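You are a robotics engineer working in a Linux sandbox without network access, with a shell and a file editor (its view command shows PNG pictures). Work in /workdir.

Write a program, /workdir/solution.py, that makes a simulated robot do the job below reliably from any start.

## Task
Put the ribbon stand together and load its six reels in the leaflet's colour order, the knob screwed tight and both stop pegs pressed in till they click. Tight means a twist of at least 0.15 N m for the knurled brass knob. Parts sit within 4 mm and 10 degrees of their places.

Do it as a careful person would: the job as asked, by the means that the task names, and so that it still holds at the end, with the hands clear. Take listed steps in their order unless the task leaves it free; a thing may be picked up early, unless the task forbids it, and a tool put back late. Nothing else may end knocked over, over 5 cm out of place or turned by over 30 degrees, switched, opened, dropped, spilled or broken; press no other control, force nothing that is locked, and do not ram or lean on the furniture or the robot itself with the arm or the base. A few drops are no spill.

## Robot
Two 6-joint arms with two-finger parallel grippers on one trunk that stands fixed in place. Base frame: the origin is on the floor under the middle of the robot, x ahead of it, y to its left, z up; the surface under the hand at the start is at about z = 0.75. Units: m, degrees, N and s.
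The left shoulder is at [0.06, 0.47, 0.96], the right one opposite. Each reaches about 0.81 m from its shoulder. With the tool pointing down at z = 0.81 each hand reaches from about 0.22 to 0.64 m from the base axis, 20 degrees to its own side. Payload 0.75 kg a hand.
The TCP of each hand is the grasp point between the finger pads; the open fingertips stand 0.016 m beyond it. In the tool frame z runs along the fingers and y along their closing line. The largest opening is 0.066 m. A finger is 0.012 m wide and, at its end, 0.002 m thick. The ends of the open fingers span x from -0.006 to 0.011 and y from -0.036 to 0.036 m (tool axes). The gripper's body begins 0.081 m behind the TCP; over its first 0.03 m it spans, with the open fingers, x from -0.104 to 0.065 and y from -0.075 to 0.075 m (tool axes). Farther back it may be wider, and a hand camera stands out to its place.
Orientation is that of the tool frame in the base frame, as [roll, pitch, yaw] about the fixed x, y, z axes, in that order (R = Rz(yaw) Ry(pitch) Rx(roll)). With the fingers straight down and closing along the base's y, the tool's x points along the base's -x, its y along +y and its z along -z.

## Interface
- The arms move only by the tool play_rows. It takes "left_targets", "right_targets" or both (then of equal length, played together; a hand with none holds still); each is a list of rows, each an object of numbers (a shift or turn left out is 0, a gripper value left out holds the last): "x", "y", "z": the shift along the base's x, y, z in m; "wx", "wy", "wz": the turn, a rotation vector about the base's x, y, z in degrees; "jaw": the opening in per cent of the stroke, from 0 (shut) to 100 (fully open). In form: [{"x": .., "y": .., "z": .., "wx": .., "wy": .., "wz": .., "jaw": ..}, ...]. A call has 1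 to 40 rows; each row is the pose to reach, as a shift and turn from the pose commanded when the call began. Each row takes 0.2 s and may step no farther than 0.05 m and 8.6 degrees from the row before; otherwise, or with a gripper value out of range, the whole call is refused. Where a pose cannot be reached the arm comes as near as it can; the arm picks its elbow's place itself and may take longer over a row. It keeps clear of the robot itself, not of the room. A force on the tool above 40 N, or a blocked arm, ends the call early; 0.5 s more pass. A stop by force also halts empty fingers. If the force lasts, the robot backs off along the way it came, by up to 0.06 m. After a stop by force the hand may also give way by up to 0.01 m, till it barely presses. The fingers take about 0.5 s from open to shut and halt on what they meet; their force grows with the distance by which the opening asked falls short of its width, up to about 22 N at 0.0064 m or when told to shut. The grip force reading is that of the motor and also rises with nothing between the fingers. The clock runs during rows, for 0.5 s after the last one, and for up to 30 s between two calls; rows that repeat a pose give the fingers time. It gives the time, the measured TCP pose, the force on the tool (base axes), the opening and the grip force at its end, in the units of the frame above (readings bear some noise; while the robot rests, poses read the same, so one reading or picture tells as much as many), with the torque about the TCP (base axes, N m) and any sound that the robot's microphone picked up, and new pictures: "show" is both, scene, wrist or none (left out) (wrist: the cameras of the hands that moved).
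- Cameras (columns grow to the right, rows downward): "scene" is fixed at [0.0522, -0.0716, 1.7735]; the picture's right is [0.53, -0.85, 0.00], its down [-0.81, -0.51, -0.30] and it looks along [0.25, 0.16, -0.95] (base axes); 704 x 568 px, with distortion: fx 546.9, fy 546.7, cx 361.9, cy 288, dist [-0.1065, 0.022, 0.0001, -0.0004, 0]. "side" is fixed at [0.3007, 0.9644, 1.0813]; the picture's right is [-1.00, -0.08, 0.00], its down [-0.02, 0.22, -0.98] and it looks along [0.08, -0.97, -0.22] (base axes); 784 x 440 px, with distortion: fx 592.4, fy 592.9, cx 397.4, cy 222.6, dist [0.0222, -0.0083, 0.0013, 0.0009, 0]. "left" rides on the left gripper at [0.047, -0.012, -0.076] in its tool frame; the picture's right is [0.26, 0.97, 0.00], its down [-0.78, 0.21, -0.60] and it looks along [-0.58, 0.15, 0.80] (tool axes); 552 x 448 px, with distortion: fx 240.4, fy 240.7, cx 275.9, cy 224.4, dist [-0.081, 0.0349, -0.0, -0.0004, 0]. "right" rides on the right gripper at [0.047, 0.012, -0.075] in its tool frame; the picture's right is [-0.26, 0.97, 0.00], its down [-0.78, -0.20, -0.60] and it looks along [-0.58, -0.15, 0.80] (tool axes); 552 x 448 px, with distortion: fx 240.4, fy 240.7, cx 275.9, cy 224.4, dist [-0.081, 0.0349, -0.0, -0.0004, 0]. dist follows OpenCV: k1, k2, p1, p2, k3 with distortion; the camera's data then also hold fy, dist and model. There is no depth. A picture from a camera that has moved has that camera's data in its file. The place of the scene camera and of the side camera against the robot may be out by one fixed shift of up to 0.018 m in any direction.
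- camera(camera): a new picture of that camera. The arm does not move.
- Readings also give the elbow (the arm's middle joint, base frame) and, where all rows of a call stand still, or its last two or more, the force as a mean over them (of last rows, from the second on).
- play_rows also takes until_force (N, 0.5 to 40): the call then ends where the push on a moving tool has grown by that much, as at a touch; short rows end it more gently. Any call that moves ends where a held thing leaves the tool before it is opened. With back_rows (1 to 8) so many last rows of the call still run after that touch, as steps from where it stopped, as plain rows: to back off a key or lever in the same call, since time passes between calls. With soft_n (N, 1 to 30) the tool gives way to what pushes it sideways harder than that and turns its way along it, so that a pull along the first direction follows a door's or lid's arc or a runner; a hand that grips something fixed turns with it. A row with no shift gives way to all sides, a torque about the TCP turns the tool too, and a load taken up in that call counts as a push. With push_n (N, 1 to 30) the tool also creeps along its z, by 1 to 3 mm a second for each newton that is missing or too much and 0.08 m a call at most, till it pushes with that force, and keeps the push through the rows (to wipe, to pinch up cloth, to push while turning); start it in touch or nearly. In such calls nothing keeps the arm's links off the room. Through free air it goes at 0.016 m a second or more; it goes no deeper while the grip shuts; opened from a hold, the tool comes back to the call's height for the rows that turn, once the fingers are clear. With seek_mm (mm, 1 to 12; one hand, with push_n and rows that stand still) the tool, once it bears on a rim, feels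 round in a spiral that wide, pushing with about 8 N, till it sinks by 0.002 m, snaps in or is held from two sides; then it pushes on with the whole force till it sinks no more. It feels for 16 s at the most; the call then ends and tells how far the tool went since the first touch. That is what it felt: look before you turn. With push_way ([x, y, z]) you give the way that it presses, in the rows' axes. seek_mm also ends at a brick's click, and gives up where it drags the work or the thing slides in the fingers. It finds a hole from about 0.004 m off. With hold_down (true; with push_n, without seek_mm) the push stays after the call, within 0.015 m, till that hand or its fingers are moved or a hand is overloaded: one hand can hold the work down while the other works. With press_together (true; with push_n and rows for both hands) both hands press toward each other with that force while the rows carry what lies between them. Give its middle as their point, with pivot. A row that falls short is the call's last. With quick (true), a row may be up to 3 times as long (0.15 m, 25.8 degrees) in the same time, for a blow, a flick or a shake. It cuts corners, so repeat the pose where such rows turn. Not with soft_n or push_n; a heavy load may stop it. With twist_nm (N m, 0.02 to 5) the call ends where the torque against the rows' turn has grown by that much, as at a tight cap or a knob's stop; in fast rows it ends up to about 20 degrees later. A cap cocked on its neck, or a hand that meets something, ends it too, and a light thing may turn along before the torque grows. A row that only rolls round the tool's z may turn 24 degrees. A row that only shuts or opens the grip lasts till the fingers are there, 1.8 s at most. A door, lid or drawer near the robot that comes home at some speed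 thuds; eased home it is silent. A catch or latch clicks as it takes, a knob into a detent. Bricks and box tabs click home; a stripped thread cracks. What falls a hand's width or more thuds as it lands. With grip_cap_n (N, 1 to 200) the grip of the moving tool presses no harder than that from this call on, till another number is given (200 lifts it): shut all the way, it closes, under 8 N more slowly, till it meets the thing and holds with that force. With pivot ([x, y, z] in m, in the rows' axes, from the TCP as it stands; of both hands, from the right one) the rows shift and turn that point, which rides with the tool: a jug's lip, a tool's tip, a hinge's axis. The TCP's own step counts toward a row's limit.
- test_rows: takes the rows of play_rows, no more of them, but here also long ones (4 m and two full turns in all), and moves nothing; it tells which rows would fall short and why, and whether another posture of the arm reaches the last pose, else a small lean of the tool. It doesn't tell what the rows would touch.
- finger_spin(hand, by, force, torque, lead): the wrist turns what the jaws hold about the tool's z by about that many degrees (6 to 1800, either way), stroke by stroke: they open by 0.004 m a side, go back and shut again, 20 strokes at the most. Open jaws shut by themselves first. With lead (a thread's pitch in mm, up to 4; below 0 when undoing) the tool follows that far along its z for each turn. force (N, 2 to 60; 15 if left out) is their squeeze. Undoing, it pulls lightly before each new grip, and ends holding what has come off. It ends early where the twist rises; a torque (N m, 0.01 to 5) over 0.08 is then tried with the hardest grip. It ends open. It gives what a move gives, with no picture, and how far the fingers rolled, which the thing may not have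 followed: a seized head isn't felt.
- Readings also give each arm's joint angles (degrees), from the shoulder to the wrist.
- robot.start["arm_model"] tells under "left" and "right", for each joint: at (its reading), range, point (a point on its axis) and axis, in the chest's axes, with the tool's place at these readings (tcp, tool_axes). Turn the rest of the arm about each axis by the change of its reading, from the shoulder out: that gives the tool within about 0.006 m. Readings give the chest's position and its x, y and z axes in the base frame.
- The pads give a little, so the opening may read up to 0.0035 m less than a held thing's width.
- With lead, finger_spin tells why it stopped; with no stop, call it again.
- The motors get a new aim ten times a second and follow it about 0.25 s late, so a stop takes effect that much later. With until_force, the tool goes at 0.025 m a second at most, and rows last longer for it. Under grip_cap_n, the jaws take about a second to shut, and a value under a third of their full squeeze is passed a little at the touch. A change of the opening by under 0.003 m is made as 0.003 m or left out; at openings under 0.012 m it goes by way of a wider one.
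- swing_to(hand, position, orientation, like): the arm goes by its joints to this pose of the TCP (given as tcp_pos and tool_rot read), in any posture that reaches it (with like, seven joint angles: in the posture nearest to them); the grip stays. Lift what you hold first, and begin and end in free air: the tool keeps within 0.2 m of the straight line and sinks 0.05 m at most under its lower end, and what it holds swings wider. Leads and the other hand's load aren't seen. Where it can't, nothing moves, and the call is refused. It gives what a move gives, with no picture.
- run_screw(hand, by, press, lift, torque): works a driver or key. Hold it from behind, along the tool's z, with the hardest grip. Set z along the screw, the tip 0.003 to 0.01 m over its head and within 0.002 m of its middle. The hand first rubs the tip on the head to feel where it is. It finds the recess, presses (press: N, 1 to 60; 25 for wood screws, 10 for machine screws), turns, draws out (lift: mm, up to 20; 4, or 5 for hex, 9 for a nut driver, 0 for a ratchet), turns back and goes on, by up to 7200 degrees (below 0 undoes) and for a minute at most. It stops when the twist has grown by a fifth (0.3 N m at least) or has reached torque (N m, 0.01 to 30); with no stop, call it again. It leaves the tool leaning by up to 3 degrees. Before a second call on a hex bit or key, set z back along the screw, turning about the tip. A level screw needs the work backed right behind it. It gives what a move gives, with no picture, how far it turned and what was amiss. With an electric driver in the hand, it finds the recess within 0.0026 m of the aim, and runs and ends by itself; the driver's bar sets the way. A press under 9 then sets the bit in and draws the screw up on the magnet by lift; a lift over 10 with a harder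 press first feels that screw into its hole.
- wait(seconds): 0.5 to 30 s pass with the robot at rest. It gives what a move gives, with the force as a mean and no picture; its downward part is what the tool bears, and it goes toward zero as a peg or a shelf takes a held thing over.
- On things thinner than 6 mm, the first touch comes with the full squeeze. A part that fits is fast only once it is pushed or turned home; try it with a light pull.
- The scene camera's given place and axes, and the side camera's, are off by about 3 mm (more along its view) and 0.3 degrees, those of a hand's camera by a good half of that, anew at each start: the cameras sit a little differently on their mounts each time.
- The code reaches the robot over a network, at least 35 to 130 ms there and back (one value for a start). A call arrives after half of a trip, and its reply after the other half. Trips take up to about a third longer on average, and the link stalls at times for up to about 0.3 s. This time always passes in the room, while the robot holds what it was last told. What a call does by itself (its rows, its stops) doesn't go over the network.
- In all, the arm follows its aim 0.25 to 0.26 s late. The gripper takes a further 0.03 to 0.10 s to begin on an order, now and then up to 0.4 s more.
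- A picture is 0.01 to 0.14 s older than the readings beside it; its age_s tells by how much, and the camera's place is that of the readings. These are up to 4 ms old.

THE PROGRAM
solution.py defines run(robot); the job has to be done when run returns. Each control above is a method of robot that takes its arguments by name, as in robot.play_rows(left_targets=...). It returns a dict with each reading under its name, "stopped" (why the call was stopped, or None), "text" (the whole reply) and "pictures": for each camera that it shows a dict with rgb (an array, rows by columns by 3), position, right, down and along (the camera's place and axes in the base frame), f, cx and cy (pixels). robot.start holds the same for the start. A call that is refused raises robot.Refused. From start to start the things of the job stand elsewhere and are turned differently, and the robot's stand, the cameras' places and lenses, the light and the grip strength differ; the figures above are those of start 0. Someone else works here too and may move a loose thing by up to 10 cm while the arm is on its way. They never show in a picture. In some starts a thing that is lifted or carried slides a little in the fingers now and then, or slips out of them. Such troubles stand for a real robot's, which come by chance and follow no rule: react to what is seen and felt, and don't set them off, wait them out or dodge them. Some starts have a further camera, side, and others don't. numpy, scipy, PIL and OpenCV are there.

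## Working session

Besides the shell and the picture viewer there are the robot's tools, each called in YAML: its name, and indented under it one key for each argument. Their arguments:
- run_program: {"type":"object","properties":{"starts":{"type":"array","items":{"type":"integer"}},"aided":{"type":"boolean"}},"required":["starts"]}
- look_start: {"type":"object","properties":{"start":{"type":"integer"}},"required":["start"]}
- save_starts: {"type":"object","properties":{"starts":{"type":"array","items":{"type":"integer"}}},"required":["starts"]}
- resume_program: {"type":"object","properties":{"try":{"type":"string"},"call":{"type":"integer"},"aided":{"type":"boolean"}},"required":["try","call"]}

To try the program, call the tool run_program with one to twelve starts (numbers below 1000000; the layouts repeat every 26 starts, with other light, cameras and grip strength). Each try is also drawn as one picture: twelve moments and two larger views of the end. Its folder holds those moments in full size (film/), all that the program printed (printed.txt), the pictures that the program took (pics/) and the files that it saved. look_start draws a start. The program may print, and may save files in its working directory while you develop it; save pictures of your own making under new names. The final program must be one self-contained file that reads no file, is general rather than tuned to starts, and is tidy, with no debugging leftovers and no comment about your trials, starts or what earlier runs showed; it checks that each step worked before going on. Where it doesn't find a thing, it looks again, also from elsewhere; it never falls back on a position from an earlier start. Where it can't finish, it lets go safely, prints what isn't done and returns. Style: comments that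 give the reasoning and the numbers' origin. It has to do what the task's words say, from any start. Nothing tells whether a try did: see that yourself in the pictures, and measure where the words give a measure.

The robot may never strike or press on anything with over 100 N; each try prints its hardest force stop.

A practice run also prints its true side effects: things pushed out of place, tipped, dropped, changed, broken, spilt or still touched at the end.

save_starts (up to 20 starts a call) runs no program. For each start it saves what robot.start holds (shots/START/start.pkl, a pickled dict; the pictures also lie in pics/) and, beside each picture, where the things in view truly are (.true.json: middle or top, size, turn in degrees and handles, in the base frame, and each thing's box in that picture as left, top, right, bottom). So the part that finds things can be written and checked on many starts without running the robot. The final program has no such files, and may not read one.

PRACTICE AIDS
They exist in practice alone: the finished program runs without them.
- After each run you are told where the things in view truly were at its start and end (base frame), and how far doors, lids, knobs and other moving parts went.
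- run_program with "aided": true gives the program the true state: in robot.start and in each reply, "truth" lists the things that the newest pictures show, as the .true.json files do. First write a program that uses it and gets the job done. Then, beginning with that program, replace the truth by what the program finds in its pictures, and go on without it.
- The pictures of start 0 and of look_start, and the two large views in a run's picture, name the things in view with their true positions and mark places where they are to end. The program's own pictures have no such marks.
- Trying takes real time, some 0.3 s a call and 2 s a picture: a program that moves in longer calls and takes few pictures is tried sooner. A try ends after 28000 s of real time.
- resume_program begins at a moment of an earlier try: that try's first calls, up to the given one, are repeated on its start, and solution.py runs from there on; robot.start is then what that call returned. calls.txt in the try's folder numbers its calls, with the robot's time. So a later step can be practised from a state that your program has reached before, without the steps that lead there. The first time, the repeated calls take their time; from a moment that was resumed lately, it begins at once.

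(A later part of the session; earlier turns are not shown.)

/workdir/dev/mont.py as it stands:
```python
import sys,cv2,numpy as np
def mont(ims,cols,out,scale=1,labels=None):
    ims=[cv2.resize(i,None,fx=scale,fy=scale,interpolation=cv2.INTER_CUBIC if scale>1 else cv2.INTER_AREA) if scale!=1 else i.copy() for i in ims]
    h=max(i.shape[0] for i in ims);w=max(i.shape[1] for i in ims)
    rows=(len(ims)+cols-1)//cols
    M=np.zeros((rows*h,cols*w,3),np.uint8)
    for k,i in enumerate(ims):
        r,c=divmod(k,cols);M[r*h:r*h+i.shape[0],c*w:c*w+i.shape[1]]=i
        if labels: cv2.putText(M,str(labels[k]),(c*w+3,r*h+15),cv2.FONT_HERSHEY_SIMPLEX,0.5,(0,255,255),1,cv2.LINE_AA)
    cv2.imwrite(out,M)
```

```bash
cd /workdir; sed -n 1,184p src/d_find.py | grep -v '^$' | sed -n 1,140p
```

```text
# ---------------------------------------------------------------------------
# Finding parts: a blob of the right colour and size seen from above, then a fit of its edges.
# ---------------------------------------------------------------------------
GRID = 0.002
CELLS = np.stack(np.meshgrid(np.arange(0.16, 0.80, GRID), np.arange(-0.50, 0.70, GRID), [TABLE], indexing="ij"),
                 -1)[:, :, 0]      # all of the table that a hand can reach
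# How far a fit may stray from its guess: turns (degrees) about x, y, z and shifts (m) along them.
ON_TABLE = vec(1, 1, 10, 0.01, 0.01, 0.002)     # base axes; the arm's own error is the only tilt
ROUGH = vec(6, 6, 10, 0.03, 0.03, 0.03)         # base axes, before the arm's offsets are known
IN_HAND = vec(2, 6, 2, 0.003, 0.001, 0.003)     # tool axes; the pads set all but the turn about y
def cell_of(points):
    index = np.rint((points[..., :2] - CELLS[0, 0, :2]) / GRID).astype(int)
    return tuple(np.moveaxis(np.clip(index, 0, np.array(CELLS.shape[:2]) - 1), -1, 0))
def top_view(picture, height):
    """The picture's colours on the level plane `height` above the table, and where it shows that plane."""
    seen = apply(inv(picture.place), CELLS + height * UP)
    pixels = picture.project(seen)
    # Past 58 degrees off its axis the lens model folds back into the picture.
    shown = picture.shows(pixels) & (np.hypot(seen[..., 0], seen[..., 1]) < 1.6 * seen[..., 2])
    return picture.sample(picture.soft, pixels), shown
def table_colour(pictures):
    """The commonest colour between the two arms."""
    middle = (np.abs(CELLS[..., 0] - 0.45) < 0.15) & (np.abs(CELLS[..., 1]) < 0.3)
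    views = [top_view(picture, 0.0) for picture in pictures]
    return np.median(np.vstack([colours[shown & middle] for colours, shown in views]), axis=0)
def tones(colours, table):
    r, g, b = np.moveaxis(np.log(colours / table + 0.02), -1, 0)
    return np.stack([r - g, b - g, (r + g + b) / 3], -1).astype(np.float32)
def likeness(tone, colour):
    """From 0 to 1. Cameras differ in saturation, so strong colours get more leeway; shadows halve the light."""
    best = 0.0
    for a, b, v in TONES[colour]:
        hue = ((tone[..., 0] - a) ** 2 + (tone[..., 1] - b) ** 2) / (0.07 + 0.27 * math.hypot(a, b)) ** 2
        best = np.maximum(best, np.exp(-0.5 * (hue + (tone[..., 2] - v) ** 2 / 0.45 ** 2)))
    return best.astype(np.float32)
def greyness(tone):
    """From 0 to 1: how like the table the hue is, in light or shadow."""
    return np.exp(-0.5 * (tone[..., 0] ** 2 + tone[..., 1] ** 2) / 0.11 ** 2)
def rectangle(length, width, yaw, size):
    offsets = np.arange(-size, size + 1) * GRID
    u, v = np.moveaxis(np.stack(np.meshgrid(offsets, offsets, indexing="ij"), -1) @ rot_z(yaw)[:2, :2], -1, 0)
    return (np.clip((length / 2 - np.abs(u)) / GRID + 0.5, 0, 1) * np.clip((width / 2 - np.abs(v)) / GRID + 0.5, 0, 1))
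def blobs(like, ground, length, width, allowed, count):
    """The best places (x, y, yaw, score) for a rectangle that is `like` inside and has `ground` around it."""
    size = int((math.hypot(length, width) / 2 + 0.012) / GRID)
    yaws = np.arange(0, 180, min(30.0, math.degrees(0.016 / length))) if length > 1.2 * width else [0.0]
    score, best_yaw = np.zeros_like(like), np.zeros_like(like)
    for yaw in yaws:
        inside = rectangle(length, width, yaw, size)
        around = rectangle(length + 0.02, width + 0.02, yaw, size) - rectangle(length + 0.008, width + 0.008, yaw, size)
        response = cv2.filter2D(like, -1, inside / inside.sum() - around / around.sum())
        response *= 0.3 + 0.7 * cv2.filter2D(ground, -1, around / around.sum())
        best_yaw[response > score] = yaw
        score = np.maximum(score, response)
    tops = (score == ndimage.maximum_filter(score, 15)) & allowed & (score > max(0.1, 0.4 * score[allowed].max(initial=0)))
    order = np.argsort(-score[tops])[:count]
    return np.column_stack([CELLS[tops][:, :2], best_yaw[tops], score[tops]])[order]
def covered(picture, things, height=0.0):
    """The cells (at that height) that the things hide in the picture."""
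    points = (CELLS[::2, ::2] + height * UP).reshape(-1, 3)
    hidden = np.zeros(len(points), bool)
    for thing in things:
        hidden |= thing.shape.hides(apply(inv(thing.pose), picture.place[:3, 3]), apply(inv(thing.pose), points))
    hidden = hidden.reshape(CELLS[::2, ::2].shape[:2]).astype(np.uint8)
    return cv2.resize(hidden, CELLS.shape[1::-1], interpolation=cv2.INTER_NEAREST) > 0
def fit_part(picture, shape, guess, spread, reach=0.0, bodies=(), axes=np.eye(3), tries=3):
    """Fit a shape near its guessed pose, which may be `reach` m out. The fit's `pose` is in the base frame.
    `spread` is given in `axes`; `bodies` are the other things, as (shape, pose).
    """
    X = inv(picture.place) @ guess
    share = (guess[:3, :3].T @ axes) ** 2
    spread = np.sqrt(np.concatenate([share @ spread[:3] ** 2, share @ spread[3:] ** 2]))
    screens = [(other, inv(picture.place) @ T) for other, T in bodies]
    screens = [(other, Y) for other, Y in screens
               if angle_between(X[:3, 3], Y[:3, 3]) < shape.apparent(X) + other.apparent(Y) + 3.0]
    pixels = min(40.0, reach * picture.f / norm(X[:3, 3]))
    starts = [X] + (slide_search(picture, shape, X, pixels, screens, tries) if pixels > 3 else [])
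    reaches = (8, 6, 4, 3, 2, 2) if norm(X[:3, 3]) < picture.f / 1000 else (4, 3, 2, 2)
    fit = max((fit_shape(picture, shape, start, spread, reaches, screens, X) for start in starts),
              key=lambda fit: fit.amount)
    fit.pose = picture.place @ fit.X
    return fit
def fit_thing(picture, thing, guesses, spread, reach, others, axes=np.eye(3), tries=3):
    """The best fit from several guesses. Of the other things, those that it carries go with each guess."""
    fits = [fit_part(picture, thing.shape, guess, spread, reach, [
        (other.shape, guess @ inv(thing.pose) @ other.pose if other.rides(thing) else other.pose) for other in others
    ], axes, tries) for guess in guesses]
    return max(fits, key=lambda fit: fit.amount)
def colour_match(picture, thing, T):
    """How much of the part's blob has its colour if it lies at T."""
    length, width, height = thing.rest.blob
    spots = np.stack(np.meshgrid(np.linspace(-0.4, 0.4, 9) * length, np.linspace(-0.4, 0.4, 9) * width, [height]), -1)
    pixels = picture.project(apply(inv(picture.place) @ T @ inv(thing.rest.pose), spots[:, :, 0]))
    shown = picture.shows(pixels)
    like = likeness(tones(picture.sample(picture.soft, pixels), picture.table), thing.colour)
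    return float(like[shown].mean()) if shown.any() else 0.0
def search(picture, thing, others, rests, spread=ON_TABLE, within=None):
    """The best fit of a part anywhere on the table clear of the others, or `within` m of its place; or None."""
    best = None
    for rest in rests:
        length, width, height = rest.blob
        colours, shown = top_view(picture, height)
        tone = tones(colours, picture.table)
        if within:
            allowed = shown & (np.linalg.norm((CELLS - thing.pose[:3, 3])[..., :2], axis=-1) < within)
        else:
            allowed = shown & ~covered(picture, [other for other in others if not other.rides(thing)], height)
        like = likeness(tone, thing.colour) * shown
        for x, y, yaw, score in blobs(like, greyness(tone), length, width, allowed, 3):
            fit = fit_thing(picture, thing, rest.at(x, y, yaw + np.array(rest.turns)), spread, 0.012, others, tries=2)
            fit.rest, fit.merit = rest, fit.share * math.sqrt(score)
            if fit.share > thing.kind.share and (best is None or fit.merit > best.merit):
                best = fit
    return best
# The leaflet is an A3 sheet on a desk that slopes at 60 degrees; its origin is the middle of its lower
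# edge, 6 mm above the table. Its view from above is drawn to 0.635 of full size, the label toward the reader.
LEAFLET_SLOPE, PANEL, PANEL_SCALE = 59.5, vec(0.0998, 0.045, 0.0), 0.635
PANEL_HEIGHT = 0.006 + PANEL[1] * math.sin(math.radians(LEAFLET_SLOPE))
def leaflet_shape():
    shape = Shape(0.005).box((-0.212, -0.005, -0.2), (0.212, 0.3, 0.0), "card", edges=False)
    shape.patch((0, 0.1485, 0), (0.21, 0, 0), (0, 0.1485, 0), UP, -LIGHTER)
    shape.patch(PANEL, (0.069, 0, 0), (0, 0.033, 0), UP, LIGHTER)
    return shape
LEAFLET = Kind(leaflet_shape())
def read_leaflet(picture):
    """The six colours as drawn from the stand's -x end to its +x end, and the sheet's pose; or None."""
    colours, shown = top_view(picture, PANEL_HEIGHT)
    tone = tones(colours, picture.table)
    maps = np.dstack([cv2.GaussianBlur(likeness(tone, colour) * shown, (0, 0), 1.5) for colour in RIBBONS])
    places = PANEL_SCALE * np.concatenate([-vec(*REEL_PLACES[::-1]), REEL_PLACES])
    best = (0.0,)
    for yaw in np.arange(-135.0, -44.0, 2.0):
        shifts = np.outer(places / GRID, heading(yaw))
        stack = np.array([np.roll(maps, (-round(dx), -round(dy)), (0, 1)) for dx, dy, _ in shifts])
        score = np.sqrt(stack.max(0)).sum(-1) + np.sqrt(stack.max(-1)).sum(0)
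        i, j = np.unravel_index(score.argmax(), score.shape)
        best = max(best, (score[i, j], yaw, i, j, stack[:, i, j]), key=lambda entry: entry[0])
    _, yaw, i, j, match = best
    slots, order = linear_sum_assignment(-match)
    if np.sort(match[slots, order])[1] < 0.15:
```

```bash
cd /workdir; grep -n "STEP\|!!!" runs/031_start24/log.txt | cut -c1-150; awk '$1>=395 && $1<=470' runs/031_start24/log.txt | cut -c1-190 | head -5
```

```text
54:  28   66.2 === STEP cross bar cpu 45
98:  83  172.1 === STEP knob cpu 50
109: 101  196.7 !!! knob: the left arm was stopped: stopped in row 6 (left hand): the held thing left the tool; the commanded pose is now the measured
110: 101  196.7 === STEP knob cpu 50
318: 376  493.8 !!! knob: the knob does not come tight
320: 379  498.3 === STEP knob cpu 53
359: 430  549.9 === STEP green reel cpu 54
401: 466  602.2 === STEP yellow reel cpu 56
443: 505  658.0 === STEP blue reel cpu 57
463: 530  690.5 !!! blue reel: the stand is not where it was
464: 532  693.1 === STEP blue reel cpu 58
499: 556  727.8 === STEP pink reel cpu 60
534: 591  777.1 !!! pink reel: the pink reel can't be made out on the stand
536: 594  781.8 === STEP pink reel cpu 61
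545: 601  792.8 !!! pink reel: the pink reel can't be made out on the stand
547: 604  797.1 === STEP pink reel cpu 61
561: 612  809.8 !!! pink reel: the pink reel can't be made out on the stand
563: 615  814.4 === STEP pink reel cpu 63
573: 622  827.2 !!! pink reel: the pink reel can't be made out on the stand
575: 625  831.6 === STEP pink reel cpu 65
584: 632  842.9 !!! pink reel: the pink reel can't be made out on the stand
586: 635  847.1 === STEP pink reel cpu 65
596: 642  860.0 !!! pink reel: the pink reel can't be made out on the stand
598: 645  864.3 === STEP pink reel cpu 67
609: 652  877.2 !!! pink reel: the pink reel can't be made out on the stand
611: 655  881.5 !!! gave up at: pink reel
613: 656  885.4 !!! Not done: pink reel, purple reel, red reel, first stop peg, second stop peg
 395  517.8     fit regrip knob pic 395 share 0.92 n 31 off [ 2.3 -0.7  3.1] [ 0.1 -0.4 -0. ]
 397  519.7   settle True 2 [-0.   0.4 -0.4] 0.4 q [ 24.3  16.   99.2  -2.7  64.9 164.3]
 398  521.1   jaw (0.0,) 0.022
 399  522.3   >> play_rows ['stopped in row 3 (left hand): the torque grew by the amount asked; the commanded pose is now the measured one']
 400  523.0   roll q6 153 lag -0.1 tq -0.05 F [ 3.  -1.1 -0.7] w 0.0214 [433.7 307.5 905.7]
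```

```bash
cd /workdir; sed -n 359,562p runs/031_start24/log.txt | cut -c1-200 | grep -v "travel\|jaw"
```

```text
 430  549.9 === STEP green reel cpu 54
 432  554.8 survey []
 432  554.8 PICK green reel left tilt 28 cost 0.5 at [ 363.1 -106.7  762.3] final True
 435  562.2     fit watch green reel pic 435 share 0.90 n 142 off [0.7 1.2 2.6] [-0. -0.  0.]
 438  565.5   settle True 3 [ 0.1 -0.2  0.8] 0.2 q [63.6 51.5 63.4 -5.  36.8  6.6]
 439  565.5     fit watch green reel pic 439 share 0.91 n 153 off [ 0.2 -0.5  0.3] [ 0.1 -0.1  0. ]
 442  568.8   settle True 3 [0.3 0.  0.5] 0.2 q [63.4 57.4 57.  -4.4 37.2  6.2]
 445  572.5     fit measure_hold green reel pic 445 share 0.88 n 129 off [-0.2  0.1 -0.1] [ 0.2 -0.3 -0. ]
 445  572.5   held green reel 0.0527 [-0.  -0.1  0. ] [-0.3  0.   0.2]
 448  579.5     fit measure_hold green reel pic 448 share 0.88 n 128 off [ 0.1  0.1 -0.2] [ 0.1 -0.   0.3]
 448  579.5     fit watch stand pic 448 share 0.92 n 128 off [2.  2.3 2.2] [-0.   0.3 -0.1]
 448  579.5     fit sight_end cross bar pic 448 share 0.89 n 94 off [-1.6 -2.3  1. ] [ 0. -0.  0.]
 448  579.5   sight green reel [-159.4    1.   118.5] z[-57.3  -0.6   0.2] x[ -0.2   0.  -57.3] TRUE [-159.2    0.8  119. ] y-88 t90
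 451  582.5   settle True 3 [-0.7 -0.8 -0.6] 0.4 q [ 63.   45.4  76.7 -48.5 100.9 -41.1]
 452  582.5     fit measure_hold green reel pic 452 share 0.88 n 128 off [-0.  0. -0.] [-0.  0.  0.]
 452  582.5     fit watch stand pic 452 share 0.94 n 118 off [ 0.4  1.2 -1. ] [0.  0.2 0. ]
 452  582.5     fit sight_end cross bar pic 452 share 0.90 n 77 off [-0.4  0.   1. ] [-0.   0.  -0.1]
 452  582.5   sight green reel [-134.3    0.2  122.2] z[-57.3   0.1   0.4] x[ -0.4   0.1 -57.3] TRUE [-133.8    0.5  123. ] y-88 t89
 453  585.0   advance lag [ 0.1 -0.  -0.6] F [  4.8 -10.3  -3. ]
 454  587.3   advance lag [ 0.6 -0.4  0.3] F [ 3.3 -7.2 -5.6]
 455  587.3     fit measure_hold green reel pic 455 share 0.91 n 112 off [-0.  0. -0.] [-0.1  0.   0. ]
 455  587.3     fit watch stand pic 455 share 0.95 n 153 off [-0.2  0.1 -1.6] [-0.1  0.3 -0.2]
 455  587.3     fit sight_end cross bar pic 455 share 0.83 n 82 off [-1.  -1.   0.8] [-0.   0.   0.1]
 455  587.3   sight green reel [-89.1  -0.8 123.6] z[-57.3   0.1   0.2] x[ -0.2  -0.2 -57.3] TRUE [-89.   -0.7 124. ] y-89 t90
 460  592.5     fit watch stand pic 460 share 0.96 n 101 off [ 0.7  1.4 -1. ] [0.2 0.  0.1]
 460  592.5     fit seen_on_stand green reel pic 460 share 0.91 n 138 off [-0.7 -0.9 -0.3] [ 0.2 -0.1  0. ]
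 460  592.5   on stand green reel [-90.3   0.4 122.7] yaw -0.1 TRUE [-89.5   0.2 122. ] y-90 t90
 462  597.2     fit watch stand pic 462 share 0.83 n 59 off [-1.2 -0.3 -0.1] [-1.2 -1.6 -0.1]
 462  597.2     fit seen_on_stand green reel pic 462 share 0.83 n 79 off [ 3.4 -2.1 -0.4] [ 0.3 -0.1  0.6]
 462  597.2   on stand green reel [-34.5  -4.  122.6] yaw 0.2 TRUE [-33.1   0.  122. ] y-90 t90
 464  598.6     fit watch stand pic 464 share 0.55 n 34 off [ 3.7 -3.1  1.9] [ 0.3 -0.2  0.3]
 464  598.6     fit seen_on_stand green reel pic 464 share 0.94 n 96 off [ 0.6  2.7 -2. ] [ 0.2 -0.1  0. ]
 464  598.6   on stand green reel [-25.3   0.7 121. ] yaw -0.0 TRUE [-25.5   0.2 122. ] y-90 t90
 465  598.6     fit watch stand pic 465 share 0.94 n 54 off [ 0.2  0.8 -1.6] [-0.  -0.4  0. ]
 465  598.6     fit seen_on_stand green reel pic 465 share 0.90 n 94 off [ 0.1 -0.5 -0.4] [ 0.2 -0.1 -0.1]
 465  598.6   on stand green reel [-25.7  -0.3 122.6] yaw -0.1 TRUE [-25.5   0.2 122. ] y-90 t90
 466  602.2 === STEP yellow reel cpu 56
 469  608.5 survey []
 469  608.5 PICK yellow reel left tilt 36 cost 0.5 at [327.  360.1 762.4] final True
 472  615.1     fit watch yellow reel pic 472 share 0.94 n 135 off [-2.2 -0.6  0.8] [ 0.4 -0.2 -0. ]
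 475  618.4   settle True 3 [1.  0.9 0.7] 0.4 q [  -3.2   20.4  130.8   41.8   51.5 -142.1]
 476  618.4     fit watch yellow reel pic 476 share 0.90 n 142 off [-0.1  0.1  0.4] [ 0.4 -0.2  0. ]
 479  621.5   settle True 3 [0.6 0.2 0.6] 0.2 q [  -0.    24.6  132.    47.6   46.9 -146. ]
 482  625.2     fit measure_hold yellow reel pic 482 share 0.87 n 124 off [-0.1  0.1  0.3] [ 0.5 -0.2  0. ]
 482  625.2   held yellow reel 0.0527 [-0.1 -0.1 -0.8] [-0.   0.6  0. ]
 485  633.6     fit measure_hold yellow reel pic 485 share 0.87 n 124 off [-0.1 -0.1  0.2] [-0.1  0.   0.1]
 485  633.6     fit watch stand pic 485 share 1.00 n 174 off [ 0.1 -3.9 -1.1] [ 0.5 -0.4  0.1]
 485  633.6     fit sight_end cross bar pic 485 share 0.92 n 82 off [1.4 3.4 1.1] [ 0.  -0.   0.1]
 485  633.6   sight yellow reel [164.4  -0.  122.4] z[57.3  0.   0.6] x[  0.6  -0.  -57.3] TRUE [164.2   0.4 122. ] y-93 t90
 490  638.4   settle True 5 [ 0.1  0.3 -0.1] 0.2 q [-11.7  43.5  75.   37.3  98.   47.5]
 491  638.4     fit measure_hold yellow reel pic 491 share 0.86 n 123 off [0.  0.  0.1] [-0.1  0.   0. ]
 491  638.4     fit watch stand pic 491 share 0.98 n 169 off [-0.3 -1.  -1.9] [ 0.6 -0.4  0.1]
 491  638.4     fit sight_end cross bar pic 491 share 0.99 n 82 off [1.  3.  0.2] [ 0. -0. -0.]
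 491  638.4   sight yellow reel [131.9  -0.6 123.3] z[57.3  0.1 -0. ] x[ -0.   -0.1 -57.3] TRUE [132.4  -0.  123. ] y-89 t90
 492  640.7   advance lag [-0.2  0.3 -0.1] F [11.3  3.7 -4. ]
 493  643.1   advance lag [-0.4  0.8 -0.7] F [11.2  2.2 -3.4]
 494  643.1     fit measure_hold yellow reel pic 494 share 0.92 n 106 off [-0.  -0.  -0.1] [ 0. -0. -0.]
 494  643.1     fit watch stand pic 494 share 0.92 n 189 off [-0.8 -2.8 -2.3] [ 0.2 -0.3  0. ]
 494  643.1     fit sight_end cross bar pic 494 share 0.97 n 104 off [0.9 2.6 1.1] [0.  0.  0.1]
 494  643.1   sight yellow reel [ 91.4   0.3 122.7] z[57.3  0.1  0.3] x[  0.3   0.2 -57.3] TRUE [ 91.3   0.6 122. ] y-90 t90
 499  648.3     fit watch stand pic 499 share 0.93 n 114 off [ 0.8 -0.2 -0.5] [ 0.6 -0.3 -0. ]
 499  648.3     fit seen_on_stand yellow reel pic 499 share 0.92 n 146 off [ 0.4  1.4 -0.4] [ 0.2 -0.1  0.2]
 499  648.3   on stand yellow reel [ 92.8   0.1 122.6] yaw 0.1 TRUE [ 90.4   0.2 122. ] y-89 t90
 501  653.0     fit watch stand pic 501 share 0.96 n 55 off [ 0.9  2.4 -0.6] [ 0.5 -0.3 -0.1]
 501  653.0     fit seen_on_stand yellow reel pic 501 share 0.88 n 87 off [-0.8 -0.5 -0.6] [ 0.2 -0.1  0.3]
 501  653.0   on stand yellow reel [ 33.2   0.5 122.4] yaw 0.1 TRUE [ 32.2  -0.4 122. ] y-61 t90
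 503  654.4     fit watch stand pic 503 share 0.96 n 56 off [ 0.7  0.4 -1.2] [ 0.1 -0.2 -0. ]
 503  654.4     fit seen_on_stand yellow reel pic 503 share 0.88 n 87 off [-0.8 -0.4  0.3] [ 0.2 -0.1  0.2]
 503  654.4   on stand yellow reel [ 27.3   0.6 123.3] yaw 0.0 TRUE [ 27.3   0.6 122. ] y-1 t90
 504  654.4     fit watch stand pic 504 share 0.93 n 56 off [0.4 0.2 0.1] [ 0.2  0.2 -0.1]
 504  654.4     fit seen_on_stand yellow reel pic 504 share 0.88 n 85 off [-1.4  0.6  0.2] [ 0.2 -0.1  0.3]
 504  654.4   on stand yellow reel [ 27.2   1.5 123.2] yaw 0.1 TRUE [ 27.3   0.6 122. ] y6 t90
 505  658.0 === STEP blue reel cpu 57
 507  662.0 survey []
 507  662.0 PICK blue reel left tilt 28 cost 0.1 at [558.8 431.5 762.3] final True
 509  666.4     fit watch blue reel pic 509 share 0.94 n 148 off [-2.7  0.   2.9] [ 0.3 -0.2  0. ]
 514  671.4   settle True 5 [-0.7  0.   0.4] 0.3 q [  -7.    38.9   88.3   32.    54.1 -101.2]
 515  671.4     fit watch blue reel pic 515 share 0.90 n 152 off [0.  0.3 0.2] [ 0.4 -0.1  0. ]
 518  674.5   settle True 3 [0.6 0.3 0.2] 0.1 q [  -5.4   42.6   87.3   33.5   51.3 -102.2]
 521  678.2     fit measure_hold blue reel pic 521 share 0.85 n 125 off [-0.  -0.3  0.5] [ 0.4 -0.1  0. ]
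 521  678.2   held blue reel 0.0527 [-0.4 -0.1 -0.6] [-0.2  0.4  0.1]
 524  685.7     fit measure_hold blue reel pic 524 share 0.88 n 130 off [ 0.  0. -0.] [ 0. -0.  0.]
 524  685.7     fit watch stand pic 524 share 0.99 n 95 off [2.2 5.5 0.6] [-0.6  0.4  0.1]
 524  685.7     fit sight_end cross bar pic 524 share 0.57 n 39 off [-0.6 -0.3 -0. ] [-0.   0.  -0.2]
 524  685.7   sight blue reel [-168.4   -1.5  121.7] z[-57.3   0.    0.6] x[ -0.6  -0.4 -57.3] TRUE [-163.4   -2.2  122. ] y90 t89
 529  690.5   settle True 5 [-0.   0.3  0.2] 0.5 q [ 62.3  44.8  78.1 -49.  100.2 -41.2]
 530  690.5     fit measure_hold blue reel pic 530 share 0.87 n 128 off [-0.  0. -0.] [-0.  0.  0.]
 530  690.5     fit watch stand pic 530 share 0.89 n 54 off [ 0.2 -0.1  0.3] [-2.   0.9  0. ]
 530  690.5 !!! blue reel: the stand is not where it was
 532  693.1 === STEP blue reel cpu 58
 535  699.5     fit survey stand pic 535 share 0.49 n 122 off [-1.3 -2.5 -1.8] [ 0.6 -0.5 -0.2]
 535  699.5     find stand True [432.4 312.  748.7] 0 pic 535
 535  699.5 survey []
 538  707.1     fit measure_hold blue reel pic 538 share 0.88 n 130 off [ 0.  -0.  -0.1] [ 0.  -0.  -0.1]
 538  707.1     fit watch stand pic 538 share 0.92 n 93 off [3.  1.4 3.8] [-0.4  0.4  0.1]
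 538  707.1     fit sight_end cross bar pic 538 share 0.83 n 61 off [-2.6 -4.   0.3] [-0.  -0.  -0.1]
 538  707.1   sight blue reel [-160.2    1.2  116.7] z[-57.3   0.5   0.3] x[ -0.3  -0.1 -57.3] TRUE [-160.6    1.3  116. ] y90 t89
 541  710.3   settle True 3 [-0.8 -1.1 -0.3] 0.6 q [ 62.8  45.1  77.  -48.2 100.5 -41. ]
 542  710.3     fit measure_hold blue reel pic 542 share 0.87 n 129 off [-0. -0.  0.] [-0.  0.  0.]
 542  710.3     fit watch stand pic 542 share 0.94 n 59 off [ 0.2  1.3 -1. ] [-0.3  0.4  0.1]
 542  710.3     fit sight_end cross bar pic 542 share 0.91 n 27 off [-0.6  0.3 -0.1] [-0.  0. -0.]
 542  710.3   sight blue reel [-135.7    0.1  123. ] z[-57.3   0.2   0.6] x[ -0.6  -0.  -57.3] TRUE [-133.3   -0.4  123. ] y90 t89
 543  712.8   advance lag [0.3 1.3 0.4] F [  5.3 -11.6  -3.9]
 544  714.9   advance lag [-1.   0.8  0.2] F [  5.4 -10.2  -3.3]
 545  714.9     fit measure_hold blue reel pic 545 share 0.91 n 111 off [ 0. -0. -0.] [-0.  0. -0.]
 545  714.9     fit watch stand pic 545 share 0.94 n 96 off [-1.6 -1.3 -0.4] [-1.1  0.1 -0.3]
 545  714.9     fit sight_end cross bar pic 545 share 0.59 n 19 off [2.4 1.4 0.5] [-0.   0.  -0.6]
 545  714.9   sight blue reel [-92.2  -0.5 121.3] z[-57.3  -0.4  -0.2] x[  0.2  -0.1 -57.3] TRUE [-87.7   1.1 123. ] y90 t90
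 550  720.4     fit watch stand pic 550 share 0.94 n 50 off [-0.1 -4.5 -0.7] [ 0.1 -0.2  0.1]
 550  720.4     fit seen_on_stand blue reel pic 550 share 0.96 n 134 off [ 1.6  4.  -2.1] [ 0.3 -0.1  0.2]
 550  720.4   on stand blue reel [-87.9   0.4 120.9] yaw 0.0 TRUE [-87.2   0.1 122. ] y90 t90
 552  723.5     fit watch stand pic 552 share 0.96 n 74 off [-1.1  0.1 -1.2] [-1.4 -0.1  0.3]
 552  723.5     fit seen_on_stand blue reel pic 552 share 0.93 n 84 off [ 0.4 -2.5 -2.1] [ 0.3 -0.1  0.2]
 552  723.5   on stand blue reel [-62.6  -1.3 120.9] yaw 0.1 TRUE [-59.5  -0.2 122. ] y90 t90
 554  725.0     fit watch stand pic 554 share 0.74 n 42 off [ 3.8 -1.8 -0.6] [ 1.8 -0.7 -0.1]
 554  725.0     fit seen_on_stand blue reel pic 554 share 0.86 n 86 off [-0.7  5.6  0.3] [ 0.3 -0.1  0.6]
 554  725.0   on stand blue reel [-49.7   3.  123.3] yaw 0.3 TRUE [-51.    0.5 122. ] y91 t90
 555  725.0     fit watch stand pic 555 share 0.86 n 58 off [-1.5  2.8  1. ] [-0.9  0.7  0.1]
 555  725.0     fit seen_on_stand blue reel pic 555 share 0.92 n 85 off [-2.8 -3.5 -1.6] [ 0.4 -0.2  0.5]
 555  725.0   on stand blue reel [-54.1   1.1 121.4] yaw 0.2 TRUE [-51.    0.5 122. ] y91 t90
 556  727.8 === STEP pink reel cpu 60
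 559  734.2 survey []
 559  734.2 PICK pink reel left tilt 36 cost 1.7 at [542.7 -23.2 762.5] final True
 562  741.1     fit watch pink reel pic 562 share 0.91 n 133 off [0.2 1.3 2.4] [ 0.1 -0.2 -0. ]
 565  744.7   settle True 3 [0.  0.9 0.5] 0.1 q [ 43.   56.5  56.9  16.4  33.1 -28.3]
 566  744.7     fit watch pink reel pic 566 share 0.90 n 142 off [ 0.1 -0.7  0.2] [ 0.1 -0.2  0. ]
 569  747.8   settle True 3 [ 0.  -0.1  0.4] 0.1 q [ 43.5  63.9  46.7  14.8  35.8 -25.9]
 572  751.6     fit measure_hold pink reel pic 572 share 0.87 n 125 off [ 0.2 -0.6  0.5] [ 0.1 -0.1 -0. ]
 572  751.6   held pink reel 0.0527 [-0.  -0.1 -0.2] [-0.1  0.   0.1]
 575  758.7     fit measure_hold pink reel pic 575 share 0.87 n 123 off [-0.  -0.1  0. ] [-0.   0.   0.1]
 575  758.7     fit watch stand pic 575 share 0.98 n 143 off [-1.8 -6.7 -2.3] [ 0.5 -0.5  0.1]
 575  758.7     fit sight_end cross bar pic 575 share 0.91 n 70 off [1.5 3.6 1. ] [ 0.  -0.   0.1]
 575  758.7   sight pink reel [164.7  -1.5 121.4] z[57.3  0.3  0.1] x[  0.1   0.2 -57.3] TRUE [165.   -1.4 121. ] y90 t90
 580  763.5   settle True 5 [-0.4 -0.   0. ] 0.1 q [-11.9  43.7  74.7  37.6  98.6  47.7]
 581  763.5     fit measure_hold pink reel pic 581 share 0.86 n 123 off [ 0. -0.  0.] [-0.  0.  0.]
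 581  763.5     fit watch stand pic 581 share 0.99 n 112 off [-1.3 -2.4 -1.9] [ 0.8 -0.6 -0. ]
 581  763.5     fit sight_end cross bar pic 581 share 0.77 n 49 off [-0.4 -0.3  0.1] [ 0. -0. -0.]
 581  763.5   sight pink reel [137.2  -0.4 123.1] z[57.3  0.1  0. ] x[  0.    0.1 -57.3] TRUE [131.5  -0.5 123. ] y90 t90
 582  766.2   advance lag [-0.2  0.3  0.4] F [12.2  3.2 -3.3]
 583  768.6   advance lag [-0.3  1.2 -0.9] F [10.9  2.3 -2.5]
 584  768.6     fit measure_hold pink reel pic 584 share 0.91 n 104 off [-0.  -0.  -0.1] [ 0. -0.  0.]
 584  768.6     fit watch stand pic 584 share 0.93 n 116 off [ 1.3  3.1 -1.7] [ 0.4  0.4 -0.1]
 584  768.6     fit sight_end cross bar pic 584 share 0.64 n 30 off [-0.7  2.3  1.3] [ 0.  -0.   0.2]
 584  768.6   sight pink reel [ 86.2   0.  121.9] z[57.3  0.2  0.4] x[  0.4   0.1 -57.3] TRUE [ 85.9   0.3 122. ] y90 t90
 589  774.0     fit watch stand pic 589 share 0.95 n 85 off [1.6 0.9 0.6] [ 1.5 -0.8  0.4]
 589  774.0     fit seen_on_stand pink reel pic 589 share 0.93 n 138 off [ 1.4  1.8 -3.2] [ 0.  -0.  -0.1]
 589  774.0   on stand pink reel [ 88.2  -0.6 119.8] yaw 2.6 TRUE [ 85.   -0.1 122. ] y90 t90
 591  777.1     fit watch stand pic 591 share 0.81 n 62 off [0.3 2.2 0.1] [ 1.2 -0.4 -0.2]
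 591  777.1     fit seen_on_stand pink reel pic 591 share 0.48 n 47 off [ 2.2  2.2 -0.6] [ 0.7 -0.3 -4.3]
 591  777.1 !!! pink reel: the pink reel can't be made out on the stand
 594  781.8 === STEP pink reel cpu 61
 596  785.5 survey []
 598  789.5     fit watch stand pic 598 share 0.92 n 133 off [ 2.7  1.3 -4.7] [-0.1 -1.8  0.1]
 598  789.5     fit sight_end cross bar pic 598 share 0.93 n 53 off [3.5 1.3 0.5] [ 0. -0. -0.]
 601  792.8     fit watch stand pic 601 share 0.99 n 77 off [0.3 2.  2.3] [ 2.2 -1.8  0.5]
 601  792.8     fit seen_on_stand pink reel pic 601 share 0.40 n 54 off [ 4.4  2.5 -2. ] [ 2.7 -1.2 -1.5]
 601  792.8 !!! pink reel: the pink reel can't be made out on the stand
 604  797.1 === STEP pink reel cpu 61
 606  801.0     fit survey stand pic 606 share 0.51 n 120 off [ 1.5 -0.4 -1.1] [ 0.   0.7 -0.9]
 606  801.0     find stand True [432.4 312.2 749.8] 0 pic 606
 606  801.0 survey []
 608  806.3     fit watch stand pic 608 share 0.97 n 137 off [ 0.5 -4.5  2.3] [-0.2 -1.7  0.4]
 608  806.3     fit sight_end cross bar pic 608 share 0.89 n 48 off [3.5 1.3 1.1] [ 0. -0.  0.]
 611  809.8     fit watch stand pic 611 share 0.98 n 77 off [0.4 1.5 1.8] [ 2.2 -1.8  0.5]
 611  809.8     fit seen_on_stand pink reel pic 611 share 0.94 n 126 off [ 2.7  0.8 -5.6] [-0.2  0.1 -0.1]
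 611  809.8   on stand pink reel [ 62.3  -2.2 117.4] yaw 179.9 TRUE [ 57.3   0.2 122. ] y90 t90
 612  809.8     fit watch stand pic 612 share 0.87 n 81 off [3.4 5.9 1.2] [ 2.  -1.5 -0.1]
 612  809.8     fit seen_on_stand pink reel pic 612 share 0.32 n 44 off [ 4.7  1.8 -1.7] [ 0.2 -0.1  0.8]
 612  809.8 !!! pink reel: the pink reel can't be made out on the stand
```

```bash
cd /workdir/dev; cat show.py | head -60; python3 show.py 0.8 3 - 031_24:464,530,545,581,591,611
```

```text
from lib import *
KINDS=[STAND]+[REEL]*6+[BAR,BLOCK,KNOB,PEG,PEG]
def fits(run):
    f=open(f'/workdir/runs/{run}/ov/fits.pkl','rb'); out=[]
    while True:
        try: r=pickle.load(f)
        except Exception: break
        out.append(dict(zip('no who name idx raw place hidden guesses spread reach axes pose others own'.split(),r)))
    return out
def picture(run,r):
    rgb=cv2.imread(f'/workdir/runs/{run}/ov/{r["no"]:04d}.png')[:,:,::-1]; P=Picture({**r['raw'],'rgb':rgb}); P.place=r['place']
    P.hidden=np.unpackbits(r['hidden'])[:P.hidden.size].reshape(P.hidden.shape)>0; return P
def bodies(r,T=None):
    T=r['pose'] if T is None else T
    return [(KINDS[i].shape,T@inv(r['own'])@W if rides else W) for i,W,rides in r['others'] if i>=0]
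def draw(run,no,zoom=2,box=None,F=None):
    rs=[r for r in (F or fits(run)) if r['no']==no]; P=picture(run,rs[0])
    im=cv2.resize(P.rgb.astype(np.uint8)[:,:,::-1],None,fx=zoom,fy=zoom,interpolation=cv2.INTER_CUBIC); allp=[]
    for k,r in enumerate(rs):
        P=picture(run,r); ic=inv(P.place)
        _,px,n,st,w=visible_edges(P,KINDS[r['idx']].shape,ic@r['pose'],[(s,ic@W) for s,W in bodies(r)]); allp.append(px)
        for p in px: cv2.circle(im,tuple(map(int,np.rint((p+0.5)*zoom-0.5))),1 if zoom>2.5 else 0,[(0,255,0),(255,255,0),(255,0,255),(0,255,255)][k%4],-1)
    if box=='auto':
        p=np.vstack(allp); box=[*np.maximum(p.min(0)-15,0),*(p.max(0)+15)] if len(p) else None
    if box is not None: b=(np.array(box)*zoom).astype(int); im=im[b[1]:b[3],b[0]:b[2]]
    return im
if __name__=='__main__':
    # show.py zoom cols box run:no,no ...
    zoom=float(sys.argv[1]); box=None if sys.argv[3]=='-' else 'auto' if sys.argv[3]=='auto' else eval(sys.argv[3]); ims=[]; tags=[]
    for a in sys.argv[4:]:
        run,nos=a.split(':'); run=glob.glob('/workdir/runs/'+run.replace('_','_start'))[0].split('/')[-1]; F=fits(run)
        for no in nos.split(','): ims.append(draw(run,int(no),zoom,box,F)); tags.append(f'{run[9:]}:{no}')
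    mont(ims,int(sys.argv[2]),'/workdir/v/a.png',1.0,tags)
```

View /workdir/v/a.png

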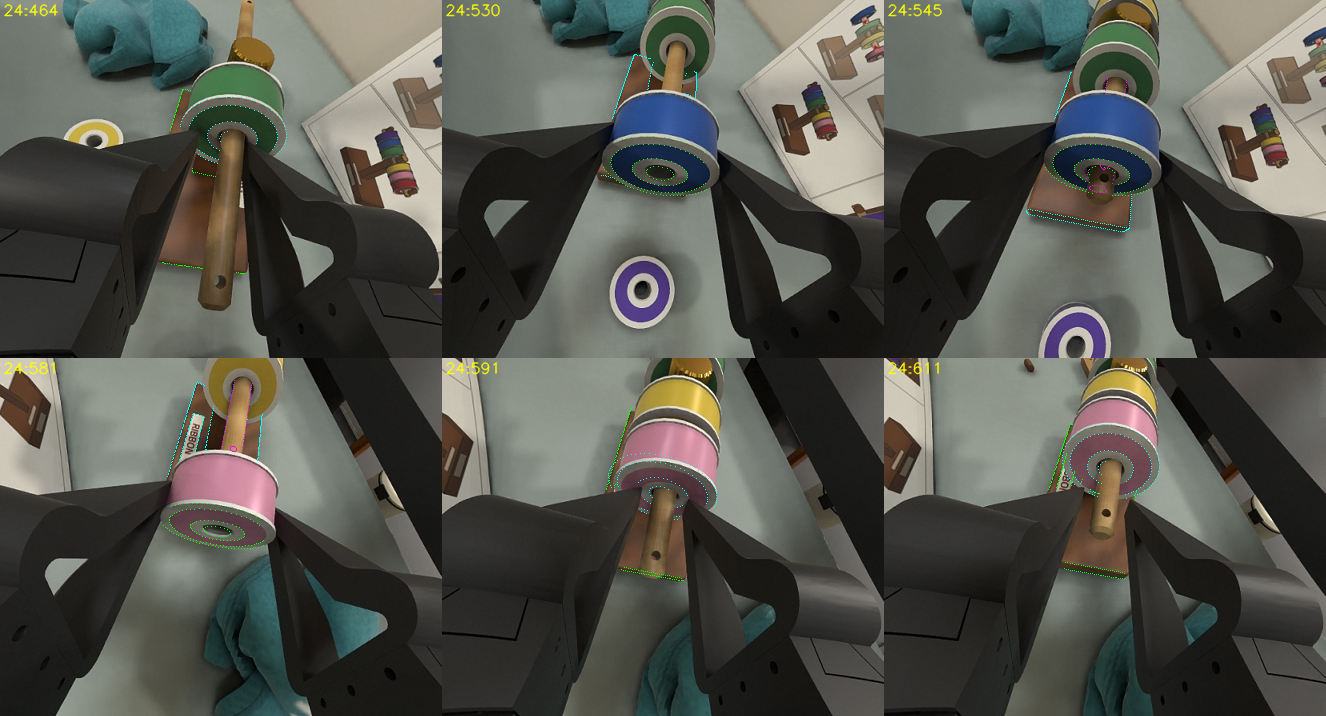

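```bash
cd /workdir; cat dev/lib.py | head -40
```

```text
import sys,pickle,glob,json,time
sys.path.insert(0,'/workdir/dev')
from mont import mont
for f in sorted(glob.glob('/workdir/src/[a-y]_*.py')): exec(compile(open(f).read(),f,'exec'))
np.set_printoptions(precision=4,suppress=True,linewidth=200)
def overlay(pic,items,zoom=2,box=None):
    im=cv2.resize(pic.rgb.astype(np.uint8)[:,:,::-1],None,fx=zoom,fy=zoom,interpolation=cv2.INTER_CUBIC)
    allp=[]
    for k,(sh,X) in enumerate(items):
        _,px,n,st,w=visible_edges(pic,sh,X,[i for j,i in enumerate(items) if j!=k])
        allp.append(px)
        for p,s in zip(px,st):
            q=np.rint((p+0.5)*zoom-0.5).astype(int)
            cv2.circle(im,tuple(map(int,q)),1 if zoom>2.5 else 0,(0,255,0) if s.any() else (255,255,0),-1)
    if box=='auto':
        p=np.vstack(allp); 
        if len(p)==0: return im
        lo=np.maximum(p.min(0)-10,0);hi=p.max(0)+10; box=[*lo,*hi]
    if box is not None:
        b=(np.array(box)*zoom).astype(int); im=im[b[1]:b[3],b[0]:b[2]]
    return im
def handlog(run):
    out=[];last=None
    for tag,r in pickle.load(open(f'/workdir/runs/{run}/log.pkl','rb')):
        if 'left_tcp_pos' in r: last=r
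        for c,p in (r.get('pictures') or {}).items():
            out.append((tag,c,p,last,r.get('truth')))
    return out
def readT(r,h): return pose(Rotation.from_euler('xyz',r[h+'_tool_rot'],degrees=True).as_matrix(),r[h+'_tcp_pos'])
def darkmask(P):
    m=(P.soft.max(2)<55)&(P.soft.max(2)-P.soft.min(2)<9)
    m=cv2.morphologyEx(m.astype(np.uint8),cv2.MORPH_OPEN,np.ones((7,7)))
    n,lab=cv2.connectedComponents(m); keep=np.unique(lab[-60:]); m=np.isin(lab,keep[keep>0]).astype(np.uint8)
    P.hidden=cv2.dilate(m,np.ones((9,9)))>0
def score(P,S,X,screens=()):
    pts,px,n,st,w=visible_edges(P,S,X,screens)
    if len(pts)<3: return 0,1e-9
    r,l=edge_profiles(P,px,n,st,np.array([-.5,0,.5])); c=np.maximum(r[:,1],0)/(l[:,1]+20)
    return (w*c/(c+0.1)).sum(),w.sum()
def calib(make,D,views,names,spread,rounds=2,stepmm=0.25,span=6):
```

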